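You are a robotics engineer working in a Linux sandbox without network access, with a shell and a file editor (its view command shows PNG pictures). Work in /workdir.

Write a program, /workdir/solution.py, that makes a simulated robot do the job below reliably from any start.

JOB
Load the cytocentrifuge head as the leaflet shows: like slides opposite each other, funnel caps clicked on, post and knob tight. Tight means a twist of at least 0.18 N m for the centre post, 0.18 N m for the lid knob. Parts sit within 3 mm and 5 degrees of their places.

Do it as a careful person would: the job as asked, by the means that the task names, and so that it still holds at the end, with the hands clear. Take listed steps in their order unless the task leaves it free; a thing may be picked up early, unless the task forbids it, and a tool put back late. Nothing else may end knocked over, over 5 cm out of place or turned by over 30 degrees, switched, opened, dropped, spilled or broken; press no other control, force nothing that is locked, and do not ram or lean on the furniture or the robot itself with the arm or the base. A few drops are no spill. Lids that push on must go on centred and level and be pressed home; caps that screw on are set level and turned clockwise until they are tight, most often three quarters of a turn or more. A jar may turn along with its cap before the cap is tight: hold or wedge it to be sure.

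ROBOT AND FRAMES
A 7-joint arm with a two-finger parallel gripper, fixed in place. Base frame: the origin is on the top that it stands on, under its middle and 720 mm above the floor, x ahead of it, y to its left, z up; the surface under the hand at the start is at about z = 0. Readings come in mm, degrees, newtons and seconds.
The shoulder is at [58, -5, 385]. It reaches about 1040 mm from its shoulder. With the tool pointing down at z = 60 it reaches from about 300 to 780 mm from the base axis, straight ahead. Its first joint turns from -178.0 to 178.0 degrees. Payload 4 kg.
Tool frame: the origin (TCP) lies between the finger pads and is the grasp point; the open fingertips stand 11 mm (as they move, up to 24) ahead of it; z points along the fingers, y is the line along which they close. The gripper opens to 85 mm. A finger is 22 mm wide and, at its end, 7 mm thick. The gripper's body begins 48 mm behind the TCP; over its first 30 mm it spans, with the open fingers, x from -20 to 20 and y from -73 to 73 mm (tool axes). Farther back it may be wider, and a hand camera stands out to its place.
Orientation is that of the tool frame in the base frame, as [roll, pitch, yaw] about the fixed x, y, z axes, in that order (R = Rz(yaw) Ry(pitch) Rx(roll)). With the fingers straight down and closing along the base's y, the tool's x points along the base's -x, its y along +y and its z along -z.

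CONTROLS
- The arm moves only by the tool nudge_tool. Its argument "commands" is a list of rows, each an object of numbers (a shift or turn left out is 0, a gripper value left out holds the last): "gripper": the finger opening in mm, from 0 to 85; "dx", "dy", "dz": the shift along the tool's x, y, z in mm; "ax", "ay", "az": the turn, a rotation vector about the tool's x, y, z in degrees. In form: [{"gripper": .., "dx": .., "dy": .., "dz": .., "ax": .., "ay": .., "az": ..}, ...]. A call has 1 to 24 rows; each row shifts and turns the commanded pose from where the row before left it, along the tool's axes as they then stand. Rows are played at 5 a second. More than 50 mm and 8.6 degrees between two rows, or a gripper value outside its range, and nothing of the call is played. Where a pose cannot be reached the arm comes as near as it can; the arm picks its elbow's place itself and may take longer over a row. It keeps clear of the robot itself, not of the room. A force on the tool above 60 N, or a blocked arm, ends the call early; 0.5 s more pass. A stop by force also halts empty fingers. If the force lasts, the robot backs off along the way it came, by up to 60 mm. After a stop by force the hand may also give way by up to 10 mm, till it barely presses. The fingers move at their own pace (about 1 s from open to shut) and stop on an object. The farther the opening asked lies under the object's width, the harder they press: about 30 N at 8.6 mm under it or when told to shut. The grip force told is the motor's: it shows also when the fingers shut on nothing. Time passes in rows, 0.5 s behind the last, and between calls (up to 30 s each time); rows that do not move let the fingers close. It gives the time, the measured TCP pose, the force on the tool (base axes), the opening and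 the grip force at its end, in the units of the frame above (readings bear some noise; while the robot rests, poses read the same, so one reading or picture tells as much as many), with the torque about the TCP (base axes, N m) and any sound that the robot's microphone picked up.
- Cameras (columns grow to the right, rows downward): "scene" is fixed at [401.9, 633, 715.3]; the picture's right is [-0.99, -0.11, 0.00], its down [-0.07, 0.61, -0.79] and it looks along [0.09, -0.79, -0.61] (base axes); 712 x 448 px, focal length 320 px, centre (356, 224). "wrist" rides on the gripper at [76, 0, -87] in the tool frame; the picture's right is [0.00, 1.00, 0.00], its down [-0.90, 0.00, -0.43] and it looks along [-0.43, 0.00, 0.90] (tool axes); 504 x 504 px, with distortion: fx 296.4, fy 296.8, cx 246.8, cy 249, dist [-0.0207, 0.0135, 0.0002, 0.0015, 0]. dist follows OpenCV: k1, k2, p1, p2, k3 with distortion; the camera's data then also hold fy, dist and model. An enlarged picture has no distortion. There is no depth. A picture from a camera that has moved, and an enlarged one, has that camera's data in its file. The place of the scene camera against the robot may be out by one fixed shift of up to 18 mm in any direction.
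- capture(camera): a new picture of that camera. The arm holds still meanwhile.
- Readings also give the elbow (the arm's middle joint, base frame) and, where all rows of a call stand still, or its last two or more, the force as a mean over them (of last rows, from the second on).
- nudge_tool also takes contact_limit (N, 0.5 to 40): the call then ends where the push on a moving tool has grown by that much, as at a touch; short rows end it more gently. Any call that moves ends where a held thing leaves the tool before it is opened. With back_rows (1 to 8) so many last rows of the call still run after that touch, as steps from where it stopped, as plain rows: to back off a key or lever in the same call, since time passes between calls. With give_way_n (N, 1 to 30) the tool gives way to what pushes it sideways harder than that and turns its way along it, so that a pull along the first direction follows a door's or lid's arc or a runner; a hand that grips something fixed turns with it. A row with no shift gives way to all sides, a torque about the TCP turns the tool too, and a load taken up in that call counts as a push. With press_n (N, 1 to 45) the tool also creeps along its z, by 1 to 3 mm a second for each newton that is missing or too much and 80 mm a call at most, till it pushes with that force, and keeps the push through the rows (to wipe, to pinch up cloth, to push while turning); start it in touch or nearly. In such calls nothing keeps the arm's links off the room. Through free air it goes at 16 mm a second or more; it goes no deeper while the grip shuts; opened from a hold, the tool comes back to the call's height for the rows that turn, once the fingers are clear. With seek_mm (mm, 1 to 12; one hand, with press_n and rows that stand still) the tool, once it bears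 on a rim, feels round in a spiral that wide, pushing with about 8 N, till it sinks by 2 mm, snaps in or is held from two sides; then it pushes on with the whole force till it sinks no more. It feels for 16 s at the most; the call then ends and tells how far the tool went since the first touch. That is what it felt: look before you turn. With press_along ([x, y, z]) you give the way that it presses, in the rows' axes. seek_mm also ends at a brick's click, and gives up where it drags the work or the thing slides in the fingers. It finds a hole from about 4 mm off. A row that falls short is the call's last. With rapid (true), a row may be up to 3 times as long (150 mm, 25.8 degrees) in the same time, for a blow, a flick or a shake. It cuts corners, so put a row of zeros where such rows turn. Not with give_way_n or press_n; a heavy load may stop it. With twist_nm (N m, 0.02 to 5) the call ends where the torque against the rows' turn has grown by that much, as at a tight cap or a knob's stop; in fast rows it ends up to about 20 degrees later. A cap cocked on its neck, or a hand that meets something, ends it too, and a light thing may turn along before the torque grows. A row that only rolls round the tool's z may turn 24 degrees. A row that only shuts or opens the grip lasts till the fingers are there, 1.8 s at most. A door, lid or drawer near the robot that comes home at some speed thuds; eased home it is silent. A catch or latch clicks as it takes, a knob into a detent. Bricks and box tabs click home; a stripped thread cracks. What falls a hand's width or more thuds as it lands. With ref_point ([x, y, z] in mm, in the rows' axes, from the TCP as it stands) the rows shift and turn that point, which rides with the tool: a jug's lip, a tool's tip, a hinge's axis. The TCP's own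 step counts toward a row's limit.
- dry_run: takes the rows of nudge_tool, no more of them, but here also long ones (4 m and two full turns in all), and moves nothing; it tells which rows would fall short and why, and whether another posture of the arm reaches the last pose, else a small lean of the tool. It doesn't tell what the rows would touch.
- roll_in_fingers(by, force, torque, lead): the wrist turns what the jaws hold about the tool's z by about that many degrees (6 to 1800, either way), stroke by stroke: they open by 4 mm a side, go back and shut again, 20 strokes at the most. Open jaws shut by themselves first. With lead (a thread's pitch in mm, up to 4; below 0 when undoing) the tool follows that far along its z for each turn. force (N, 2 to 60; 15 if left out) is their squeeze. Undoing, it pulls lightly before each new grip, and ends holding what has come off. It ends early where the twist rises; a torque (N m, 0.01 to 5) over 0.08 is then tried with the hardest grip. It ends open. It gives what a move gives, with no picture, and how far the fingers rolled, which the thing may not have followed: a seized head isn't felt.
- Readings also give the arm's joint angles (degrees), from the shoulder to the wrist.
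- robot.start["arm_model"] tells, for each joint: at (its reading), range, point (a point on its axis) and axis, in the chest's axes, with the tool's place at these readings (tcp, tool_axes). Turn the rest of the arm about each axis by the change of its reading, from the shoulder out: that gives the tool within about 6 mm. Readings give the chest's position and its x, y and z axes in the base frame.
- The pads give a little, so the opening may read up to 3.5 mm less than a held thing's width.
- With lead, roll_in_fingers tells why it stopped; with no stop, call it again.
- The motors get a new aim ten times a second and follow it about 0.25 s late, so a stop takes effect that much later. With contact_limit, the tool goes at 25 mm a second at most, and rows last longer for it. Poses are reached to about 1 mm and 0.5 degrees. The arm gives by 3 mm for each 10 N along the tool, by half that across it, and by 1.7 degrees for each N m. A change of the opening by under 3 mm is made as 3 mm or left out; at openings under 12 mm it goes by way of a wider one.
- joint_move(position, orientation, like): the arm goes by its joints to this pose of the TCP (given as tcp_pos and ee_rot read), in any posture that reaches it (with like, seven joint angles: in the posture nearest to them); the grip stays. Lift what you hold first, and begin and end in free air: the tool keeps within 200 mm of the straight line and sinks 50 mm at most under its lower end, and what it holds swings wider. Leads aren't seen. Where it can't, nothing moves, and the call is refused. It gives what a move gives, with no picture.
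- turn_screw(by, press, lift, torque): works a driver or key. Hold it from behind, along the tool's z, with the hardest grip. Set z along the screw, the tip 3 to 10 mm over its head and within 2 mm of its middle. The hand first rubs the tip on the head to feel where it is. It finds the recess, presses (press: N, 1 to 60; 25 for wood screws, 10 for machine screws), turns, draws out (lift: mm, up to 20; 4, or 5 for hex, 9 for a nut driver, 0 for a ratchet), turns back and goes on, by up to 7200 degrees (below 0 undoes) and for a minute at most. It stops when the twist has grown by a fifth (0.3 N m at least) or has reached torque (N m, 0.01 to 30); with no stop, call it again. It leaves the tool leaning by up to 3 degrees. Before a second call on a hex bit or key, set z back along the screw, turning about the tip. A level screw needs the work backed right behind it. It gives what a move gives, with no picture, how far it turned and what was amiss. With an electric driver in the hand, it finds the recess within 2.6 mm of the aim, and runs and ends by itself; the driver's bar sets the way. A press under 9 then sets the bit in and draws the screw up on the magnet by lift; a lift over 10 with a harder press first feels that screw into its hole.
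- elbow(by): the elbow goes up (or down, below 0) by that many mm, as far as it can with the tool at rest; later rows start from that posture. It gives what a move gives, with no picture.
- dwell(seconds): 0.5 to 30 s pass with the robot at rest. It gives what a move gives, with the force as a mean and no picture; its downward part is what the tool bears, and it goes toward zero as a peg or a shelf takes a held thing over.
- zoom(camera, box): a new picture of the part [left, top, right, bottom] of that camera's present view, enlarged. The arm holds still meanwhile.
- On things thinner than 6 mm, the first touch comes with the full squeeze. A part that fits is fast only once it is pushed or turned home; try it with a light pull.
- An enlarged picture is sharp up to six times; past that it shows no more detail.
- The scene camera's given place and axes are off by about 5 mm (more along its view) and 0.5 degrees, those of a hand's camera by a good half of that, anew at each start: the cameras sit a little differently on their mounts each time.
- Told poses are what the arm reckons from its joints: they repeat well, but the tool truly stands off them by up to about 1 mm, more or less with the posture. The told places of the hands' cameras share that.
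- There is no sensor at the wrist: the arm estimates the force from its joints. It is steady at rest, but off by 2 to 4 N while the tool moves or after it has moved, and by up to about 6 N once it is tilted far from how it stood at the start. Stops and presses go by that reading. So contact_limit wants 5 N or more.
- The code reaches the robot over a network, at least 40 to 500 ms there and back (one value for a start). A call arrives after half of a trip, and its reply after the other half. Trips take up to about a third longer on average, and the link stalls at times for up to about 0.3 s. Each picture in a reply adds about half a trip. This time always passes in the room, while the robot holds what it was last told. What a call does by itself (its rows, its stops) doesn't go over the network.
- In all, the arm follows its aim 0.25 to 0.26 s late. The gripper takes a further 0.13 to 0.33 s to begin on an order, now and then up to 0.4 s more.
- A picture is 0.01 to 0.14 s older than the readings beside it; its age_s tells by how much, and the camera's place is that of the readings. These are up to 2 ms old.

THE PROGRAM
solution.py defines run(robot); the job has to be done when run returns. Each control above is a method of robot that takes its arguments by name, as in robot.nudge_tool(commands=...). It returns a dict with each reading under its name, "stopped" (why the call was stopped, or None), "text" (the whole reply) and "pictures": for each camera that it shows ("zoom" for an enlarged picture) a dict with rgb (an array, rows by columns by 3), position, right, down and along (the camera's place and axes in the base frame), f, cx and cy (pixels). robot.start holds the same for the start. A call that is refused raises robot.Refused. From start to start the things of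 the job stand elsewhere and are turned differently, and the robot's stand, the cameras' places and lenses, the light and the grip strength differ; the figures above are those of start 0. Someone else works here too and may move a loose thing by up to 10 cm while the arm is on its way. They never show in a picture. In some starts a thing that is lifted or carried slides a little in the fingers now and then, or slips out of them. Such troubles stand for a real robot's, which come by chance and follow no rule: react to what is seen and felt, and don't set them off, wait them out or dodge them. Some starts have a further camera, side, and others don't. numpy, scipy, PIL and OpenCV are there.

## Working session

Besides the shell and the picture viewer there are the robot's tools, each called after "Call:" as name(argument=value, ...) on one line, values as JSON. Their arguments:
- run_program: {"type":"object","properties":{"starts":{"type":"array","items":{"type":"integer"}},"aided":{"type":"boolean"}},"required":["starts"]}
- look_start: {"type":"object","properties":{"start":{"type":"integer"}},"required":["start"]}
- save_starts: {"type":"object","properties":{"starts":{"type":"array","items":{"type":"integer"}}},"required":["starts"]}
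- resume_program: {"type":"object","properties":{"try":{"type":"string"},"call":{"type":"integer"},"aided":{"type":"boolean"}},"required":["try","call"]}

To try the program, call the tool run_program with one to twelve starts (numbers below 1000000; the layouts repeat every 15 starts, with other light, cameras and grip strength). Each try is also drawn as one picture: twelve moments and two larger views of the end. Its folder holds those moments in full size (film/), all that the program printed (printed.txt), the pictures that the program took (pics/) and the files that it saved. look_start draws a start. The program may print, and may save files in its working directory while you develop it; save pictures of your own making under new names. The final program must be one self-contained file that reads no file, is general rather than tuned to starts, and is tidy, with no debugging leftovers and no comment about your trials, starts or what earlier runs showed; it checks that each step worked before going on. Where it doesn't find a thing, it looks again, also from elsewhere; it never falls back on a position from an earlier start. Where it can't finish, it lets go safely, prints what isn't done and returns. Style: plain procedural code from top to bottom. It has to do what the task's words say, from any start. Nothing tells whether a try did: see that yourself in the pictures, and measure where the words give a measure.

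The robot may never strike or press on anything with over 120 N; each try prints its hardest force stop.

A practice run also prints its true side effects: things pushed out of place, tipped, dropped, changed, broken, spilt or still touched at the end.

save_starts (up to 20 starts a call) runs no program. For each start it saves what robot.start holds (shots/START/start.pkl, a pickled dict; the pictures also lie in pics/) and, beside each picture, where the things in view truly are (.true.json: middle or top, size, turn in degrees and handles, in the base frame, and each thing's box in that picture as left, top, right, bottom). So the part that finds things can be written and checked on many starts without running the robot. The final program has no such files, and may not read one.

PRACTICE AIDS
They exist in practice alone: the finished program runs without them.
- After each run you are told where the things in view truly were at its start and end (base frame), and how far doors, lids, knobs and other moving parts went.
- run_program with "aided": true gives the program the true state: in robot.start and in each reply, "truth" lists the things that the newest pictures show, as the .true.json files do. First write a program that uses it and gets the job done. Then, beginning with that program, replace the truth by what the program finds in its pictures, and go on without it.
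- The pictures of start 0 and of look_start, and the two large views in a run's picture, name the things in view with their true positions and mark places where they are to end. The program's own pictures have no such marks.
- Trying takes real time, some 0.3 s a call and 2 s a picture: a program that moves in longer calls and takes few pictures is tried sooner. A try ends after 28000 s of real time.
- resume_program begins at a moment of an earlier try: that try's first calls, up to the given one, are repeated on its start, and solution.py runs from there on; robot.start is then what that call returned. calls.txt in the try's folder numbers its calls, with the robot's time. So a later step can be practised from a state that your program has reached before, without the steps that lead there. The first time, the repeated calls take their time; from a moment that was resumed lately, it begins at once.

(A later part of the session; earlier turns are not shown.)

```bash
cd /workdir && cat src/g_handling.py
```

```text
# ---------------------------------------------------------------- keeping track of the things

SEEN = 0.56


def things_of(name, placed):
    """The placed or the loose things of a kind, the nearest to the robot first."""
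    return sorted((t for t in world.things if t.kind.name == name and t.placed == placed),
                  key=lambda t: apart(t.frame, pose(SHOULDER)))


def head_anchor():
    """The thing that best shows where the head stands."""
    return (things_of("plate", True) or [world.bowl])[0]


def relocate(thing, frame):
    """Gives a thing its new pose. What is built into the head goes along with it."""
    if thing is head_anchor():
        change = frame @ inverse(thing.frame)
        for other in world.things:
            if other.placed and other is not thing:
                other.frame = change @ other.frame
    thing.frame = frame


def measure(thing, views, span, model=None, pivot=None):
    """Fits a thing near its last pose, with its neighbours in the way: the pose and the share of edges seen."""
    solids = [planes for other in world.things if other is not thing and apart(other.frame, thing.frame) < 180
              for planes in moved_solids(other.kind.model.solids, other.frame)]
    views = [SimpleNamespace(**{**vars(view), "solids": view.solids + solids}) for view in views]
    span = np.array(span, float) * (1, 1, 1, 1, 1, bool(thing.kind.period))
    return fit(model or thing.kind.model, thing.frame, views, span, (0, 0, thing.kind.height / 2) if pivot is None else pivot)


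def grip_point(of_kind):
    return np.array([0, CUP_Y * (of_kind.name == "funnel"), of_kind.tip + 5])


def measure_loose(thing):
    """Measures a loose thing in a new view, also as if it were turned otherwise; tells the share seen."""
    k, before = thing.kind, thing.frame
    view, pivot = look(k.model, before, 12), grip_point(k) * (1, 1, 0)
    fits = []
    for yaw in {"clip": (0, 180), "funnel": (0, -20, 20)}.get(k.name, (0,)):
        thing.frame = changed(before, (0, 0, 0, 0, 0, yaw), pivot)
        fits.append(measure(thing, [view], (8, 8, 0, 2 * (k.name == "slide"), 0, 14), k.resting, pivot))
    frame, share = max(fits, key=lambda result: result[1])
    thing.frame = frame if share > SEEN else before
    return share


def confirmed(thing):
    """Checks a doubtful find from high above before the hand goes down to it.

    It takes one very clear view, or two fair ones that agree: a picture on the leaflet gives neither."""
    last_share = 0
    for side in (0, 70):
        head_for(camera_over(apply(thing.frame, 30 * UP), azimuth(thing.frame) + side, 400, 11))
        before, share = thing.frame, measure_loose(thing)
        thing.frame = upright(thing.frame[:3, 3], yaw_of(thing.frame))
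        if share > 0.87 or min(share, last_share) > 0.66 and apart(before, thing.frame) < 3:
            return True
        last_share = share
    return False


def views_around(frame):
    """Wide views of a place from three sides, one after the other."""
    for side in (0, 90, -90):
        head_for(camera_over(frame[:3, 3] * (1, 1, 0), azimuth(frame) + side, 430, 8))
        yield [look(shape(rings=[(0, 0, 30, 170)]), upright(frame[:3, 3] * (1, 1, 0)), 0)]


def find_head():
    """Looks for the head when it is not where it was: first around that place, then everywhere."""
    anchor, views = head_anchor(), []
    for more in itertools.chain(views_around(anchor.frame), (survey(n) for n in (0, 1))):
        views += more
        found = detect(anchor.kind, views, 1, foot=anchor.frame[2, 3])
        if found and found[0].share > (0.7 if len(views) < 3 else 0.55):
            turned = wrap(yaw_of(found[0].frame) - yaw_of(anchor.frame), anchor.kind.period)
            return relocate(anchor, upright(found[0].frame[:3, 3], yaw_of(anchor.frame) + turned))
    raise Trouble("the bowl is not to be found")


def head_stands_still():
    """Checks from above that the head stands about where it stood, and looks for it if not."""
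    anchor = head_anchor()
    frame, share = measure(anchor, [look(anchor.kind.model, anchor.frame, 5)], (4, 4, 1, 0, 0, 3))
    if share < SEEN:
        find_head()
    elif apart(frame, anchor.frame) > 2.2:
        relocate(anchor, upright((*frame[:2, 3], anchor.frame[2, 3]), yaw_of(frame)))
    return share >= SEEN


def calibrate():
    """Measures the bowl's hub from four sides, which also shows how the camera truly sits on the hand."""
    bowl, sights = world.bowl, []
    for side, distance, slant in ((0, 300, 15), (-130, 170, 25), (-45, 170, 5), (45, 170, 30), (130, 170, 15)):
        head_for(camera_over(apply(bowl.frame, 30 * UP), azimuth(bowl.frame) + side, distance, slant))
        model = HUB if sights else BOWL
        view = look(model, bowl.frame, 14)
        frame, share = measure(bowl, [view], (9, 9, 4, 0, 0, 5 if sights else 45), model)
        if share < SEEN:
            return False
        if not sights:
            bowl.frame = upright(frame[:3, 3] * (1, 1, 0), yaw_of(frame))
        sights.append(matches(model, frame, view, 3))
    error, frame = mount_error_from(sights, bowl.frame)
    if max(np.median(np.abs(misses(m, frame, m.view))) for m in sights) > 3:
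        return False
    arm.mount_error, bowl.frame = error, frame
    return True


def take_stock(views, round_):
    """Finds all the loose things anew in the views of one survey, and takes the other survey if any is missing."""
    world.things = [thing for thing in world.things if thing.placed]
    for last in (False, True):
        for name in ("plate", "post", "knob", "cap", "lid", "funnel", "slide", "clip"):
            missing = KINDS[name].count - sum(thing.kind.name == name for thing in world.things)
            for thing in detect(KINDS[name], views, missing, world.things)[:missing + 3] if missing else ():
                if missing and (thing.sure or confirmed(thing)) and not overlaps(thing.frame, world.things):
                    world.things.append(thing)
                    missing -= 1
        if last or len(world.things) == sum(k.count for k in KINDS.values()):
            return
        views = views + survey(1 - round_)


def find_things():
    views = survey(0)
    world.white = white_of(views)
    world.things = detect(KINDS["bowl"], views, 1, foot=0)[:1]
    if not world.things or world.things[0].share < 0.65:
        world.things = detect(KINDS["bowl"], views + survey(1), 1, foot=0)[:1]
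    if not world.things:
        raise Trouble("the bowl is not to be found")
    world.bowl = world.things[0]
    world.bowl.placed = True
    for _ in range(4):
        if calibrate():
            for view in views:
                view.camera = view.told @ arm.mount_error
            return take_stock(views, 0)
        find_head()
    raise Trouble("the bowl's hub could not be measured")


# ---------------------------------------------------------------- taking and placing a part

def let_go():
    """Opens the fingers and draws them back clear of the thing that they held."""
    thing, arm.part = arm.part, None
    set_fingers(release_opening(thing.kind))
    move(look_pose(thing, arm.tool))


def inspect(thing, grasp):
    """Measures a thing from just behind a grasp; tells whether it is turned about as the grasp supposes."""
    k, before = thing.kind, thing.frame
    travel(look_pose(thing, grasp_pose(thing, *grasp)), opening=k.opening)
    if thing.placed:
        frame, share = measure(thing, [look(k.model, before, 12)], (4, 4, 5, 0, 0, 5))
        thing.frame = frame if share > SEEN else before
    else:
        share = measure_loose(thing)
    if share <= SEEN:
        raise Trouble(f"the {k.name} is not where it was")
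    return abs(wrap(yaw_of(thing.frame) - yaw_of(before))) < 12


def grip(thing, grasp):
    """Closes the fingers on a thing that has just been inspected."""
    k = thing.kind
    tool = grasp_pose(thing, *grasp)
    if move(look_pose(thing, tool), tool, contact_limit=12):
        move(look_pose(thing, tool))
        raise Trouble(f"the fingers met something on their way to the {k.name}")
    set_fingers(0)
    arm.part, arm.hold = thing, inverse(arm.tool) @ thing.frame
    if abs(arm.opening - k.width + 1) > 4:
        let_go()
        raise Trouble(f"the fingers did not close on the {k.name}")


def take(thing, grasp):
    """Grips a thing and lifts it. If it does not come freely, it is put down again."""
    grip(thing, grasp)
    way = UP if thing.placed or thing.kind.holder else -arm.aim[:3, 2]
    thing.home, thing.placed = thing.home if thing.placed else thing.frame, False
    if move(shifted(arm.aim, 14 * way), step=7):
        move(shifted(arm.aim, -14 * way), step=2, contact_limit=9)
        let_go()
        raise Trouble(f"the {thing.kind.name} sticks where it stands")
    move(shifted(arm.aim, 21 * way), step=12)


def measure_hold(view):
    """Measures how the held part sits in the fingers. It counts as tipped only if that fits clearly better.

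    For the funnel, whose foot lies far from the grip, even a slight tip is measured."""
    thing, pivot = arm.part, grip_point(arm.part.kind)
    frame, share = measure(thing, [view], (4, 4, 9, 0, 0, 5), pivot=pivot)
    if share < 0.8:
        tipped, tipped_share = measure(thing, [view], (4, 4, 9, 10, 10, 8), pivot=pivot)
        if tipped_share > share + 0.12:
            frame, share = tipped, tipped_share
    if thing.kind.name == "funnel":
        thing.frame = frame
        frame, share = measure(thing, [view], (2, 2, 3, 3, 3, 3), pivot=pivot)
    if share < SEEN:
        raise Trouble(f"the {thing.kind.name} does not sit in the fingers as it should")
    thing.frame, arm.hold = frame, inverse(arm.tool) @ frame


def tool_for(seat, rise):
    """The tool pose that holds the part so high over a seat."""
    return shifted(seat, rise * UP) @ inverse(arm.hold)


def hover_over(seat, entry):
    """Holds the part over a seat, measures its hold, and gives a view of both."""
    travel(tool_for(seat, entry + HOVER))
    mouth = shape(rings=[(0, 0, z, 22) for z in (entry - 25, entry)])
    view = look(joined(moved(arm.part.kind.model, pose((entry + HOVER) * UP)), mouth), seat, 5)
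    measure_hold(view)
    return view


def lower(seat, entry, catch=None):
    """Lowers the held part to a touch, slowly where it enters and where it lands; tells how high it stands.

    With catch (N) it pauses twice just after the entry, and gives up there if it bears that much."""
    goal = tool_for(seat, entry + 4)
    for _ in range(3):
        if move(goal) or apart(arm.tool, goal) < 0.55:
            break
    rises = [entry + 4.0]
    while rises[-1] > -7:
        rises.append(rises[-1] - (5 if 7 < rises[-1] < entry - 6 else 1.4))
    most = arm.force[2] + (catch or math.inf)
    for steps in np.split(np.diff(rises), (5, 7) if catch else 1):
        if move(*[shifted(arm.aim, drop * UP) for drop in np.cumsum(steps)], contact_limit=9) or arm.force[2] > most:
            break
    return arm.part.frame[2, 3] - seat[2, 3]


def set_down(frame):
    """Stands the held part on a free spot or in an empty holder."""
    thing = arm.part
    entry = points_of(thing.kind.holder)[:, 2].max() if thing.kind.holder else 0
    for _ in range(3):
        hover_over(frame, entry)
        if lower(frame, entry) < 3:
            let_go()
            thing.frame = frame
            return
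        move(tool_for(frame, entry + HOVER), step=12)
    raise Trouble(f"the {thing.kind.name} cannot be set down")


def put_back():
    """Frees the hand: what it holds goes back to where it stood, by sight or else by touch."""
    try:
        if arm.part is not None:
            set_down(arm.part.home)
    except Trouble as trouble:
        print(trouble)
        if arm.part is not None:
            home = arm.part.home
            travel(leaned_into_reach(tool_for(home, 70), apply(home, 70 * UP)))
            move(leaned_into_reach(tool_for(home, -8), apply(home, -8 * UP)), step=3, contact_limit=9)
            let_go()


def insert(host, seat):
    """Brings the held part into a seat, which is given in the frame of its host."""
    k = arm.part.kind
    for attempt in range(5):
        above = tool_for(host.frame @ seat, CLEAR_HEIGHT - (host.frame @ seat)[2, 3])
        travel(leaned_into_reach(above @ pose((-125, 0, 0)) if host is world.bowl else above))
        if not head_stands_still():
            continue
        before, view = host.frame, hover_over(host.frame @ seat, k.entry)
        if host is not world.bowl:
            frame, share = measure(host, [view], (2.5, 2.5, 0, 0, 0, 2))
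            if share < SEEN:
                continue
            relocate(host, frame)
        if -3.5 < lower(host.frame @ seat, k.entry, 2.8 + attempt if k.name == "funnel" else None) < k.slack:
            return
        move(tool_for(host.frame @ seat, k.entry + HOVER), step=12)
        relocate(host, before)
    raise Trouble(f"the {k.name} does not go into its seat")


def stands_in(thing, seat, slack):
    """Looks, from other sides too if need be, whether a thing that has been let go stands in its seat."""
    model = LID_GRIP if thing.kind.name == "lid" else thing.kind.model
    in_bowl = inverse(world.bowl.frame) @ seat
    for side in (None, 90, -90):
        thing.frame = upright(thing.frame[:3, 3], yaw_of(thing.frame))
        if side:
            head_for(camera_over(apply(thing.frame, thing.kind.height * UP), azimuth(thing.frame) + side, 200, 15))
            if not head_stands_still():
                continue
        seat = world.bowl.frame @ in_bowl
        frame, share = measure(thing, [look(model, thing.frame, 8)], (5, 5, 3, 0, 0, 5), model)
        if share > SEEN:
            thing.frame = frame
            turned = abs(wrap(yaw_of(frame) - yaw_of(seat))) if thing.kind.period else 0
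            if apart(frame, seat) < 2.8 and frame[2, 3] - seat[2, 3] < slack + 1 and turned < 5:
                thing.frame = seat
                return True
    return False
```

```bash
cd /workdir && cat src/h_job.py src/i_run.py
```

```text
# ---------------------------------------------------------------- the steps of the job

TIGHT_TORQUE = 0.33
THREAD_LEAD = 1.25
MOST_PUSH = 46.0
EASY_LEAN = 26


def all_round(host, place):
    return [(host, upright(place, yaw)) for yaw in range(0, 360, 15)]


def bring_nearer(thing):
    """Moves a part that cannot be fitted from where it stands to a place where another of its kind stood."""
    homes = [other.home for other in things_of(thing.kind.name, True)]
    for home in sorted(homes, key=lambda home: apart(home, pose(SHOULDER))):
        choice = plan(thing, [(SimpleNamespace(frame=home), np.eye(4))])
        if choice and apart(home, thing.frame) > 30:
            if inspect(thing, choice[0]):
                take(thing, choice[0])
                set_down(home)
            return
    raise Trouble(f"there is no way to take the {thing.kind.name}")


def next_part(name, hue, places):
    """The farthest loose part of a kind that can go straight to one of the places, and the plan for it.

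    The hand leans steeply for that only if there is no other way."""
    loose = [thing for thing in things_of(name, False) if hue in (None, thing.hue)]
    if not loose:
        raise Trouble(f"a {name} is not to be found")
    for thing in loose[::-1]:
        if name == "slide" and thing.frame[:3, 1] @ places[0][0].home[:3, 1] < 0:
            thing.frame = thing.frame @ upright((0, 0, 0), 180)
        if name == "plate":
            quarters = round((yaw_of(thing.frame) - yaw_of(world.bowl.frame)) / 90)
            thing.frame = thing.frame @ upright((0, 0, 0), -90 * quarters)
        choice = plan(thing, places)
        if choice and (abs(choice[0][1]) <= EASY_LEAN or thing is loose[0] and not things_of(name, True)):
            return thing, choice
    return loose[0], None


def install(name, places, hue=None):
    """Puts a part of a kind into one of some places (host, seat in its frame); tells which part and place."""
    misplaced = None
    for attempt in range(9):
        try:
            thing, choice = (misplaced, plan(misplaced, places)) if misplaced else next_part(name, hue, places)
            if choice is None:
                bring_nearer(thing)
                continue
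            grasp, place = choice
            if not inspect(thing, grasp):
                continue
            take(thing, grasp)
            insert(*place)
            let_go()
            thing.placed = True
            if stands_in(thing, place[0].frame @ place[1], thing.kind.slack):
                return thing, place
            print(f"the {name} does not stand in its seat")
            misplaced = thing
        except Trouble as trouble:
            print(trouble)
            put_back()
            if misplaced:
                misplaced.placed, misplaced = False, None
            take_stock(survey(attempt % 2), attempt % 2)
    raise Trouble(f"a {name} could not be put in")


def tighten(thing):
    """Screws down a post or knob that stands on its stud."""
    seat = inverse(head_anchor().frame) @ thing.frame
    for _ in range(4):
        try:
            grasp = next((g for g in grasps(thing) if g[1] == 0), None)
            if grasp is None:
                raise Trouble(f"the hand cannot stand upright over the {thing.kind.name}")
            inspect(thing, grasp)
            grip(thing, grasp)
        except Trouble as trouble:
            print(trouble)
            find_head()
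            continue
        for _ in range(4):
            stopped = note(arm.robot.roll_in_fingers(by=1800, force=30, torque=TIGHT_TORQUE, lead=THREAD_LEAD))["stopped"]
            if stopped:
                break
        arm.aim, arm.aim_known = arm.tool, False
        let_go()
        if stands_in(thing, head_anchor().frame @ seat, 1.5) and "torque asked" in str(stopped):
            return
    raise Trouble(f"the {thing.kind.name} did not get tight")


def click_on(cap):
    """Presses a cap with the shut fingertips until it snaps. The hand keeps the funnel from leaning away."""
    tool = pose(apply(cap.frame, (0, 0, cap.kind.height + 1.5 + fingertip(0))), hand(yaw_and_lean(arm.tool)[0]))
    for _ in range(3):
        if "snap" in arm.heard:
            break
        move(shifted(tool, 45 * UP), shifted(tool, 6 * UP), opening=0)
        move(shifted(tool, -6 * UP), step=1.5, contact_limit=6)
        start = arm.tool
        for _ in range(14):
            if "snap" in arm.heard or arm.force[2] > MOST_PUSH:
                break
            goal = shifted(arm.aim, (start - arm.tool)[:3, 3] * (0.9, 0.9, 0) - 3 * UP)
            rows, arm.aim = rows_through([goal], 45) + [{"dz": 0.0}], goal
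            if play(rows):
                break
        move(start, shifted(start, 45 * UP), step=15)
    if "snap" not in arm.heard or not stands_in(cap, cap.frame, 1.5):
        raise Trouble("a cap did not click on")


def fill(name, places):
    """Puts a part of a kind into each of the places."""
    while places:
        filled = install(name, places)[1]
        places = [place for place in places if place is not filled]


def fit_plate():
    install("plate", [(world.bowl, pose((0, 0, 12)))])


def fit_post():
    tighten(install("post", all_round(head_anchor(), (0, 0, 24.5)))[0])


def fit_clips():
    fill("clip", [(head_anchor(), seat) for seat in POCKETS])


def fit_slides():
    plate = inverse(head_anchor().frame)
    clips = sorted(things_of("clip", True), key=lambda clip: bearing(apply(plate, clip.frame[:3, 3]) + (0, 9, 0)))
    for first, hue in enumerate(KINDS["slide"].hues):
        for clip in clips[first::2]:
            install("slide", [(clip, pose((0, 4.2, 6)))], hue)


def fit_funnels():
    fill("funnel", [(clip, pose((0, -2.0, 6))) for clip in things_of("clip", True)])


def fit_caps():
    for funnel in things_of("funnel", True):
        arm.heard = ""
        click_on(install("cap", all_round(funnel, (0, CUP_Y, 57.5)))[0])


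def fit_lid():
    install("lid", all_round(things_of("post", True)[0], (0, 0, -4.3)))


def fit_knob():
    tighten(install("knob", all_round(things_of("post", True)[0], (0, 0, 91)))[0])


STEPS = (("plate", fit_plate), ("post", fit_post), ("clips", fit_clips), ("slides", fit_slides),
         ("funnels", fit_funnels), ("caps", fit_caps), ("lid", fit_lid), ("knob", fit_knob))


def run(robot):
    begin(robot)
    left = [name for name, _ in STEPS]
    try:
        find_things()
        for name, step in STEPS:
            step()
            left.remove(name)
    except (Trouble, robot.Refused) as trouble:
        print(trouble)
    try:
        put_back()
        move(leaned_into_reach(shifted(arm.aim, max(0, 300 - arm.aim[2, 3]) * UP)))
    except (Trouble, robot.Refused) as trouble:
        print(trouble)
    print("not done: " + ", ".join(left) if left else "the head is loaded")
```

```bash
cd /workdir && cat src/a_head.py src/b_shapes.py src/d_motion.py
```

```text
"""Loads the cytocentrifuge head in the leaflet's order: carrier plate, centre post, clips, slides,
funnels, caps, lid, knob.

Each part is found by matching an edge model to pictures of the hand camera, is measured again in
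the fingers, and is lowered into its measured seat with a limit on the force. Lengths are in mm,
angles in degrees, and a pose is a 4 x 4 matrix.
"""
import itertools
import math
from types import SimpleNamespace

import cv2
import numpy as np
from scipy.ndimage import gaussian_filter1d
from scipy.optimize import least_squares
from scipy.spatial import ConvexHull
from scipy.spatial.transform import Rotation

UP = np.array([0.0, 0.0, 1.0])


class Trouble(Exception):
    """A step that could not be done."""


# ---------------------------------------------------------------- poses

def turn(vector):
    return Rotation.from_rotvec(np.asarray(vector, float), degrees=True).as_matrix()


def rotvec(rot):
    return Rotation.from_matrix(rot[:3, :3]).as_rotvec(degrees=True)


def pose(place=(0, 0, 0), rot=None):
    result = np.eye(4)
    result[:3, 3] = place
    if rot is not None:
        result[:3, :3] = rot[:3, :3]
    return result


def upright(place, yaw=0.0):
    return pose(place, turn([0, 0, yaw]))


def shifted(frame, by):
    return pose(frame[:3, 3] + by, frame)


def inverse(frame):
    return pose(-frame[:3, :3].T @ frame[:3, 3], frame[:3, :3].T)


def apply(frame, points):
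    return np.asarray(points, float) @ frame[:3, :3].T + frame[:3, 3]


def heading(yaw):
    return np.array([math.cos(math.radians(yaw)), math.sin(math.radians(yaw)), 0.0])


def bearing(vector):
    return math.degrees(math.atan2(vector[1], vector[0]))


def yaw_of(frame):
    return bearing(frame[:3, 0])


def tilt_of(frame):
    return math.degrees(math.acos(min(1.0, abs(frame[2, 2]))))


def wrap(angle, period=360.0):
    return (angle + period / 2) % period - period / 2


def apart(a, b):
    """Level distance between two poses."""
    return float(np.linalg.norm(a[:2, 3] - b[:2, 3]))


# ---------------------------------------------------------------- edge models
# A shape has straight edges, rings (x, y, z, radius), drums (x, y, z0, radius0, z1, radius1) whose
# outline depends on the view, and convex solids that hide what lies behind them.

def shape(lines=(), rings=(), drums=(), solids=()):
    return SimpleNamespace(lines=list(lines), rings=list(rings), drums=list(drums), solids=list(solids))


def joined(*shapes):
    return shape(*(sum((getattr(s, key) for s in shapes), []) for key in ("lines", "rings", "drums", "solids")))


def planes_of(corners):
    return np.unique(ConvexHull(corners).equations.round(5), axis=0)


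def block(corners):
    corners = np.array(corners, float)
    planes = planes_of(corners)
    on = np.abs(corners @ planes[:, :3].T + planes[:, 3]) < 0.01
    lines = [corners[[i, j]] for i in range(len(corners)) for j in range(i) if (on[i] & on[j]).sum() >= 2]
    return shape(lines, solids=[planes])


def box(xs, ys, zs):
    return block([(x, y, z) for x in xs for y in ys for z in zs])


def wall_along_x(xs, section):
    return block([(x, y, z) for x in xs for y, z in section])


def wall_along_y(ys, section):
    return block([(x, y, z) for y in ys for x, z in section])


def drum(z0, r0, z1, r1, y=0.0, rims=(True, True)):
    ends = ((z0, r0), (z1, r1))
    corners = [np.array([0, y, z]) + r * heading(a) for z, r in ends for a in range(0, 360, 20)]
    rings = [(0, y, z, r) for (z, r), sharp in zip(ends, rims) if sharp]
    return shape(rings=rings, drums=[(0, y, z0, r0, z1, r1)], solids=[planes_of(corners)])


def moved_solids(solids, frame):
    back = inverse(frame)
    return [planes @ back for planes in solids]


def moved(model, frame):
    """The shape in another upright frame."""
    rings = [(*apply(frame, ring[:3]), ring[3]) for ring in model.rings]
    drums = [(*apply(frame, (x, y, z0)), r0, z1 + frame[2, 3], r1) for x, y, z0, r0, z1, r1 in model.drums]
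    return shape([apply(frame, line) for line in model.lines], rings, drums, moved_solids(model.solids, frame))


def with_twin(model):
    """The shape and its mirror image in x."""
    flip = np.diag([-1.0, 1.0, 1.0, 1.0])
    return joined(model, moved(model, flip))


def edgeless(model):
    """The shape without its edges: it only hides things."""
    return shape(solids=model.solids)


def polygon(*corners):
    return shape([np.array([corners[i - 1], corner], float) for i, corner in enumerate(corners)])


def points_of(model, step=7.0):
    """Points all along a shape's edges."""
    circles = model.rings + [(x, y, z, r) for x, y, z0, r0, z1, r1 in model.drums
                             for z, r in np.linspace((z0, r0), (z1, r1), int((z1 - z0) / step) + 2)]
    return np.concatenate([np.linspace(a, b, int(np.linalg.norm(b - a) / step) + 2) for a, b in model.lines]
                          + [[(x, y, z) + r * heading(a) for a in range(0, 360, 20)] for x, y, z, r in circles])


# Every part has its origin at the middle of its foot. Clip, slide and funnel have y towards their back.
HUB = joined(block([(x * h, y * h, z) for h, z in ((8, 12), (8, 29), (6, 33)) for x in (-1, 1) for y in (-1, 1)]),
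             drum(33, 4, 50.5, 4, rims=(False, False)), shape(rings=[(0, 0, 52, 3)]))
RIM = shape(rings=[(0, 0, 40.5, 100.4), (0, 0, 40.5, 97.9), (0, 0, 32.5, 89.8)])
BOWL = joined(HUB, RIM)
BOWL_WALL = joined(*[moved(box((-14, 14), (90, 101), (0, 41)), upright((0, 0, 0), a)) for a in range(0, 360, 15)])
POCKET = joined(with_twin(wall_along_y((-11.4, 11.4), [(17.4, 0), (20.4, 0), (20.4, 12), (18.9, 12), (17.4, 9.5)])),
                *[wall_along_x((-17.4, 17.4), [(s * 8.4, 0), (s * 11.4, 0), (s * 11.4, 12), (s * 9.9, 12), (s * 8.4, 9.5)])
                  for s in (-1, 1)])
POCKETS = [upright(70 * heading(a + 90) + 6 * UP, a) for a in (0, 90, 180, 270)]
PLATE = joined(drum(0, 86, 6, 86, rims=(False, True)), drum(6, 23.7, 24, 23.7, rims=(False, True)),
               polygon((8.3, 8.3, 24), (-8.3, 8.3, 24), (-8.3, -8.3, 24), (8.3, -8.3, 24)),
               *[moved(POCKET, seat) for seat in POCKETS])
POST = joined(drum(0, 13.9, 6, 13.9), drum(6, 11.9, 36, 11.9, rims=(False, False)),
              drum(38, 12.8, 62, 12.8, rims=(False, False)), drum(62, 11.8, 69, 11.8, rims=(False, True)),
              drum(69, 3.85, 103.5, 3.85, rims=(False, False)), shape(rings=[(0, 0, 25, 12), (0, 0, 105.3, 3)]))
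RIB = wall_along_x((10, 13.5), [(0.6, 0), (3.1, 0), (3.1, 48), (2.1, 52), (1.6, 52), (0.6, 48)])
CLIP = joined(wall_along_x((-17, 17), [(5, 0), (8, 0), (8, 58), (6.8, 58), (5, 54)]),
              with_twin(wall_along_y((-8, 5), [(13.6, 0), (17, 0), (17, 52), (15.4, 52), (13.6, 48)])),
              with_twin(wall_along_x((9, 13.6), [(-8, 0), (-3.7, 0), (-3.7, 48), (-5.6, 52), (-8, 52)])),
              box((-13.6, 13.6), (-8, 5), (0, 6)), edgeless(with_twin(RIB)))
SLIDE = joined(box((-13, 13), (-0.6, 0.6), (0, 76)),
               shape([np.array([(-13, y, 56), (13, y, 56)]) for y in (-0.6, 0.6)]))
CUP_Y = -19.0
FILTER_CARD = polygon((12.5, 1.9, 0.6), (-12.5, 1.9, 0.6), (-12.5, 1.9, 53.1), (12.5, 1.9, 53.1))
FUNNEL = joined(box((-13, 13), (-1.8, 1.75), (0, 53.9)), FILTER_CARD, drum(49.6, 10.95, 66, 10.95, CUP_Y, (False, True)),
                drum(14.5, 5.5, 49.6, 10.95, CUP_Y, (False, False)), shape(rings=[(0, CUP_Y, 66, 8.9)]),
                edgeless(box((-5, 5), (CUP_Y, -1.9), (16, 26))))
CAP = joined(drum(0, 13.8, 10.5, 13.8, rims=(True, False)), shape(rings=[(0, 0, 11.6, 13.4)]))
KNOB = joined(drum(5.5, 17, 20.5, 17, rims=(True, False)), shape(rings=[(0, 0, 21.7, 16.7)]))
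LID_GRIP = joined(drum(77, 19, 95, 19), shape(rings=[(0, 0, 95, 4.7)]))
LID = joined(LID_GRIP, shape(rings=[(0, 0, 8, 96), (0, 0, 12, 96.3)]))
PEDESTAL = joined(box((-150, 130), (-135, 215), (75, 106)), moved(drum(0, 55, 400, 55), pose((60, 0, 0))))
CAMERA_HOUSING = box((40, 108), (-18, 18), (-125, -81))


def fingertip(opening):
    """How far the fingertips stand ahead of the TCP."""
    return 24 - 13 * (min(opening, 85) / 85) ** 2.4


def hand_shape(opening):
    tip, gap = fingertip(opening), opening / 2
    pad = box((gap, gap + 7), (-11, 11), (tip - 38, tip))
    link = block([(x, y, z) for y in (-15, 15)
                  for x, z in ((gap + 7, tip - 13), (gap + 17, tip - 18), (gap + 2, tip - 40), (60 + gap / 3, -48), (12, -60))])
    fingers = moved(with_twin(joined(pad, link)), upright((0, 0, 0), 90))
    return joined(fingers, box((-20, 20), (-70, 70), (-78, -48)), box((-66, 40), (-40, 40), (-150, -78)))


# ---------------------------------------------------------------- moving the arm
# arm.tool is the measured pose of the tool and arm.aim the pose last commanded. While the fingers
# hold a part, arm.part is that thing and arm.hold its pose in the tool frame.

SHOULDER = np.array([60.0, 0.0, 385.0])
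WRIST_TO_TCP = 310.0
REACH = (256.0, 724.0)
MOST_SWING = 68.0
CLEAR_HEIGHT = 165.0
ROW_KEYS = ("dx", "dy", "dz", "ax", "ay", "az")
FINGERS_DOWN = np.diag([1.0, -1.0, -1.0])

arm = SimpleNamespace()


def hand(yaw, lean=0.0):
    """The tool pointing down with its camera towards yaw, the fingertips leaning towards that side."""
    return turn([0, 0, yaw]) @ FINGERS_DOWN @ turn([0, lean, 0])


def yaw_and_lean(tool):
    """Splits the tool's orientation into a yaw and a lean (a rotation vector in the tool's axes)."""
    axis = np.cross(-UP, tool[:3, 2])
    size = np.linalg.norm(axis)
    level = turn(-axis / max(size, 1e-9) * math.degrees(math.atan2(size, -tool[2, 2]))) @ tool[:3, :3]
    return yaw_of(level), rotvec(level.T @ tool[:3, :3])


def azimuth(frame):
    return bearing(frame[:3, 3] - SHOULDER)


def stretch(tool):
    return np.linalg.norm(tool[:3, 3] - WRIST_TO_TCP * tool[:3, 2] - SHOULDER)


def in_reach(tool):
    return REACH[0] <= stretch(tool) <= REACH[1]


def leaned_into_reach(tool, pivot=None):
    """Leans the tool about a point (its TCP if none is given) until the wrist is within the arm's reach."""
    pivot = pose(tool[:3, 3] if pivot is None else pivot)
    axis = np.cross(heading(azimuth(pivot)), UP)
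    for _ in range(100):
        if in_reach(tool):
            break
        tool = pivot @ pose(rot=turn(axis * (0.5 if stretch(tool) > REACH[1] else -0.5))) @ inverse(pivot) @ tool
    return tool


def note(reply):
    arm.tool = pose(reply["tcp_pos"], Rotation.from_euler("xyz", reply["ee_rot"], degrees=True).as_matrix())
    arm.swing, arm.roll = reply["joint angles"][2], reply["joint angles"][6]
    arm.force = np.array(reply["ft_force"])
    arm.opening = reply["opening"]
    arm.heard += str(reply.get("heard", ""))
    if arm.part is not None:
        arm.part.frame = arm.tool @ arm.hold
    return reply


def play(rows, **options):
    """Plays rows in as many calls as they need; tells why they stopped, if they did."""
    for first in range(0, len(rows), 24):
        stopped = note(arm.robot.nudge_tool(commands=rows[first:first + 24], **options))["stopped"]
        if stopped:
            arm.aim, arm.aim_known = arm.tool, False
        if arm.part is not None and arm.opening < arm.part.kind.width - 5.5:
            name, arm.part = arm.part.kind.name, None
            raise Trouble(f"the {name} has slipped out of the fingers")
        if stopped:
            return stopped
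    return None


def rows_through(poses, step):
    rows, last = [], arm.aim
    for goal in poses:
        shift, spin = goal[:3, 3] - last[:3, 3], rotvec(inverse(last) @ goal)
        count = max(1, math.ceil(max(np.linalg.norm(shift) / step, np.linalg.norm(spin) / 8.3)))
        for i in range(count):
            local = (last[:3, :3] @ turn(spin * i / count)).T @ shift
            rows.append(dict(zip(ROW_KEYS, (np.concatenate([local, spin]) / count).tolist())))
        last = goal
    return rows


def move(*poses, step=45, opening=None, **options):
    """Goes through poses in free air and comes to rest; tells why it stopped, if it did."""
    rows = rows_through(poses, step) + [{"dz": 0.0}] * 2
    if opening is not None:
        rows[0]["gripper"] = float(opening)
    stopped = play(rows, **options)
    if stopped:
        return stopped
    error = inverse(poses[-1]) @ arm.tool
    if np.linalg.norm(error[:3, 3]) > 5 or np.linalg.norm(rotvec(error)) > 3:
        arm.aim, arm.aim_known = arm.tool, False
        return "fell short"
    trust = 0.4 if arm.aim_known else 1.0
    arm.aim, arm.aim_known = poses[-1] @ pose(error[:3, 3] * trust, turn(rotvec(error) * trust)), True
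    return None


def set_fingers(opening):
    play([{"gripper": float(opening)}, {"dz": 0.0}, {"dz": 0.0}])


def row_length():
    return 45 if arm.part is None else 30


def route(goal, other_way):
    """Poses that lead up, across and down to a goal. The hand turns the way that its last joint allows."""
    (yaw0, lean0), (yaw1, lean1) = yaw_and_lean(arm.aim), yaw_and_lean(goal)
    roll0 = arm.roll + wrap(yaw0 - azimuth(arm.aim) - arm.roll)
    roll1 = wrap(yaw1 - azimuth(goal))
    if other_way:
        roll1 -= math.copysign(360, roll1)
    yaw0, yaw1 = azimuth(arm.aim) + roll0, azimuth(goal) + roll1
    below = 25 if arm.part is None else np.linalg.norm(arm.hold[:3, 3]) + 5
    start, end = arm.aim[:3, 3].copy(), goal[:3, 3].copy()
    start[2] = end[2] = max(start[2], end[2], CLEAR_HEIGHT + below)
    count = math.ceil(max(np.linalg.norm(end - start) / row_length(), (abs(yaw1 - yaw0) + np.linalg.norm(lean1 - lean0)) / 8, 1))
    return [leaned_into_reach(pose(start + (end - start) * u, hand(yaw0 + (yaw1 - yaw0) * u) @ turn(lean0 + (lean1 - lean0) * u)))
            for u in np.linspace(0, 1, count + 1)] + [goal]


def head_for(goal, opening=None):
    """Goes to a goal over the things and keeps the elbow up; tells why it did not get there, if so."""
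    stopped = None
    for _ in range(4):
        if abs(arm.swing) > MOST_SWING or "blocked" in str(stopped):
            note(arm.robot.elbow(by=200))
        stopped = move(*route(goal, stopped and abs(arm.roll) > 172), step=row_length(), opening=opening)
        if not stopped or "force" in stopped:
            break
    return stopped


def travel(goal, opening=None):
    stopped = head_for(goal, opening)
    if stopped:
        raise Trouble(f"the arm did not get to {goal[:3, 3].round()}: {stopped}")


# ---------------------------------------------------------------- the hand camera

def camera_pose(picture):
    axes = np.column_stack([picture["right"], picture["down"], picture["along"]])
    return pose(picture["position"], Rotation.from_matrix(axes).as_matrix())


def begin(robot):
    arm.robot, arm.part, arm.hold, arm.heard = robot, None, None, ""
    note(robot.start)
    arm.aim, arm.aim_known = arm.tool, True
    picture = robot.start["pictures"]["wrist"]
    arm.mount = inverse(arm.tool) @ camera_pose(picture)
    arm.mount_error = np.eye(4)
    arm.lens = SimpleNamespace(focal=picture["f"], centre=np.array([picture["cx"], picture["cy"]]),
                               size=np.array(picture["rgb"].shape[1::-1]))


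def enlarge(left, top, side):
    """A view of a square part of the hand camera's picture."""
    picture = arm.robot.zoom(camera="wrist", box=[left, top, left + side, top + side])["pictures"]["zoom"]
    told = camera_pose(picture)
    return SimpleNamespace(image=np.array(picture["rgb"], np.uint8), told=told, camera=told @ arm.mount_error,
                           focal=picture["f"], centre=np.array([picture["cx"], picture["cy"]]) - 0.5,
                           solids=moved_solids(hand_shape(arm.opening).solids, arm.tool), fields={})


def look(model, frame, margin):
    """A view that just holds a shape at a pose, with a margin round it. It is at least 100 mm wide."""
    points = points_of(model)
    whole = SimpleNamespace(camera=arm.tool @ arm.mount @ arm.mount_error, **vars(arm.lens))
    pixels = project(whole, apply(frame, points)).clip(0, whole.size)
    scale = whole.focal / np.linalg.norm(whole.camera[:3, 3] - apply(frame, np.mean(points, 0)))
    wanted = max(np.ptp(pixels, axis=0).max() + 2 * margin * scale, 100 * scale)
    side = int(np.clip(wanted, whole.size.min() / 5, whole.size.min() - 8))
    left, top = ((pixels.min(0) + pixels.max(0) - side) / 2).clip(0, whole.size - side)
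    return enlarge(int(left), int(top), side)


def camera_over(point, yaw, distance, slant=0.0):
    """The tool pose that puts the camera at a distance over a point, slanting towards the side of yaw."""
    eye = point + distance * (UP * math.cos(math.radians(slant)) + heading(yaw) * math.sin(math.radians(slant)))
    return leaned_into_reach(pose(eye - hand(yaw) @ arm.mount[:3, 3], hand(yaw)), point)


SURVEYS = (((660, 22, (-32, 0, 32)), (430, 8, (48, 0, -48)), (330, -20, (-45, 5, 55))),
           ((400, -10, (70, 25, -22, -70)), (580, 12, (-50, -17, 17, 50)), (720, 28, (18, -18))))


def survey(round_):
    """Views of the whole work space from above; each round takes them from other places."""
    views = []
    side = int(0.62 * arm.lens.size.min())
    for radius, lean, bearings in SURVEYS[round_]:
        for towards in bearings:
            place = SHOULDER * (1, 1, 0) + radius * heading(towards) + 335 * UP
            head_for(leaned_into_reach(pose(place, hand(towards, lean))))
            views += [enlarge(left, 0, side) for left in (0, int(arm.lens.size[0]) - side)]
    return views
```

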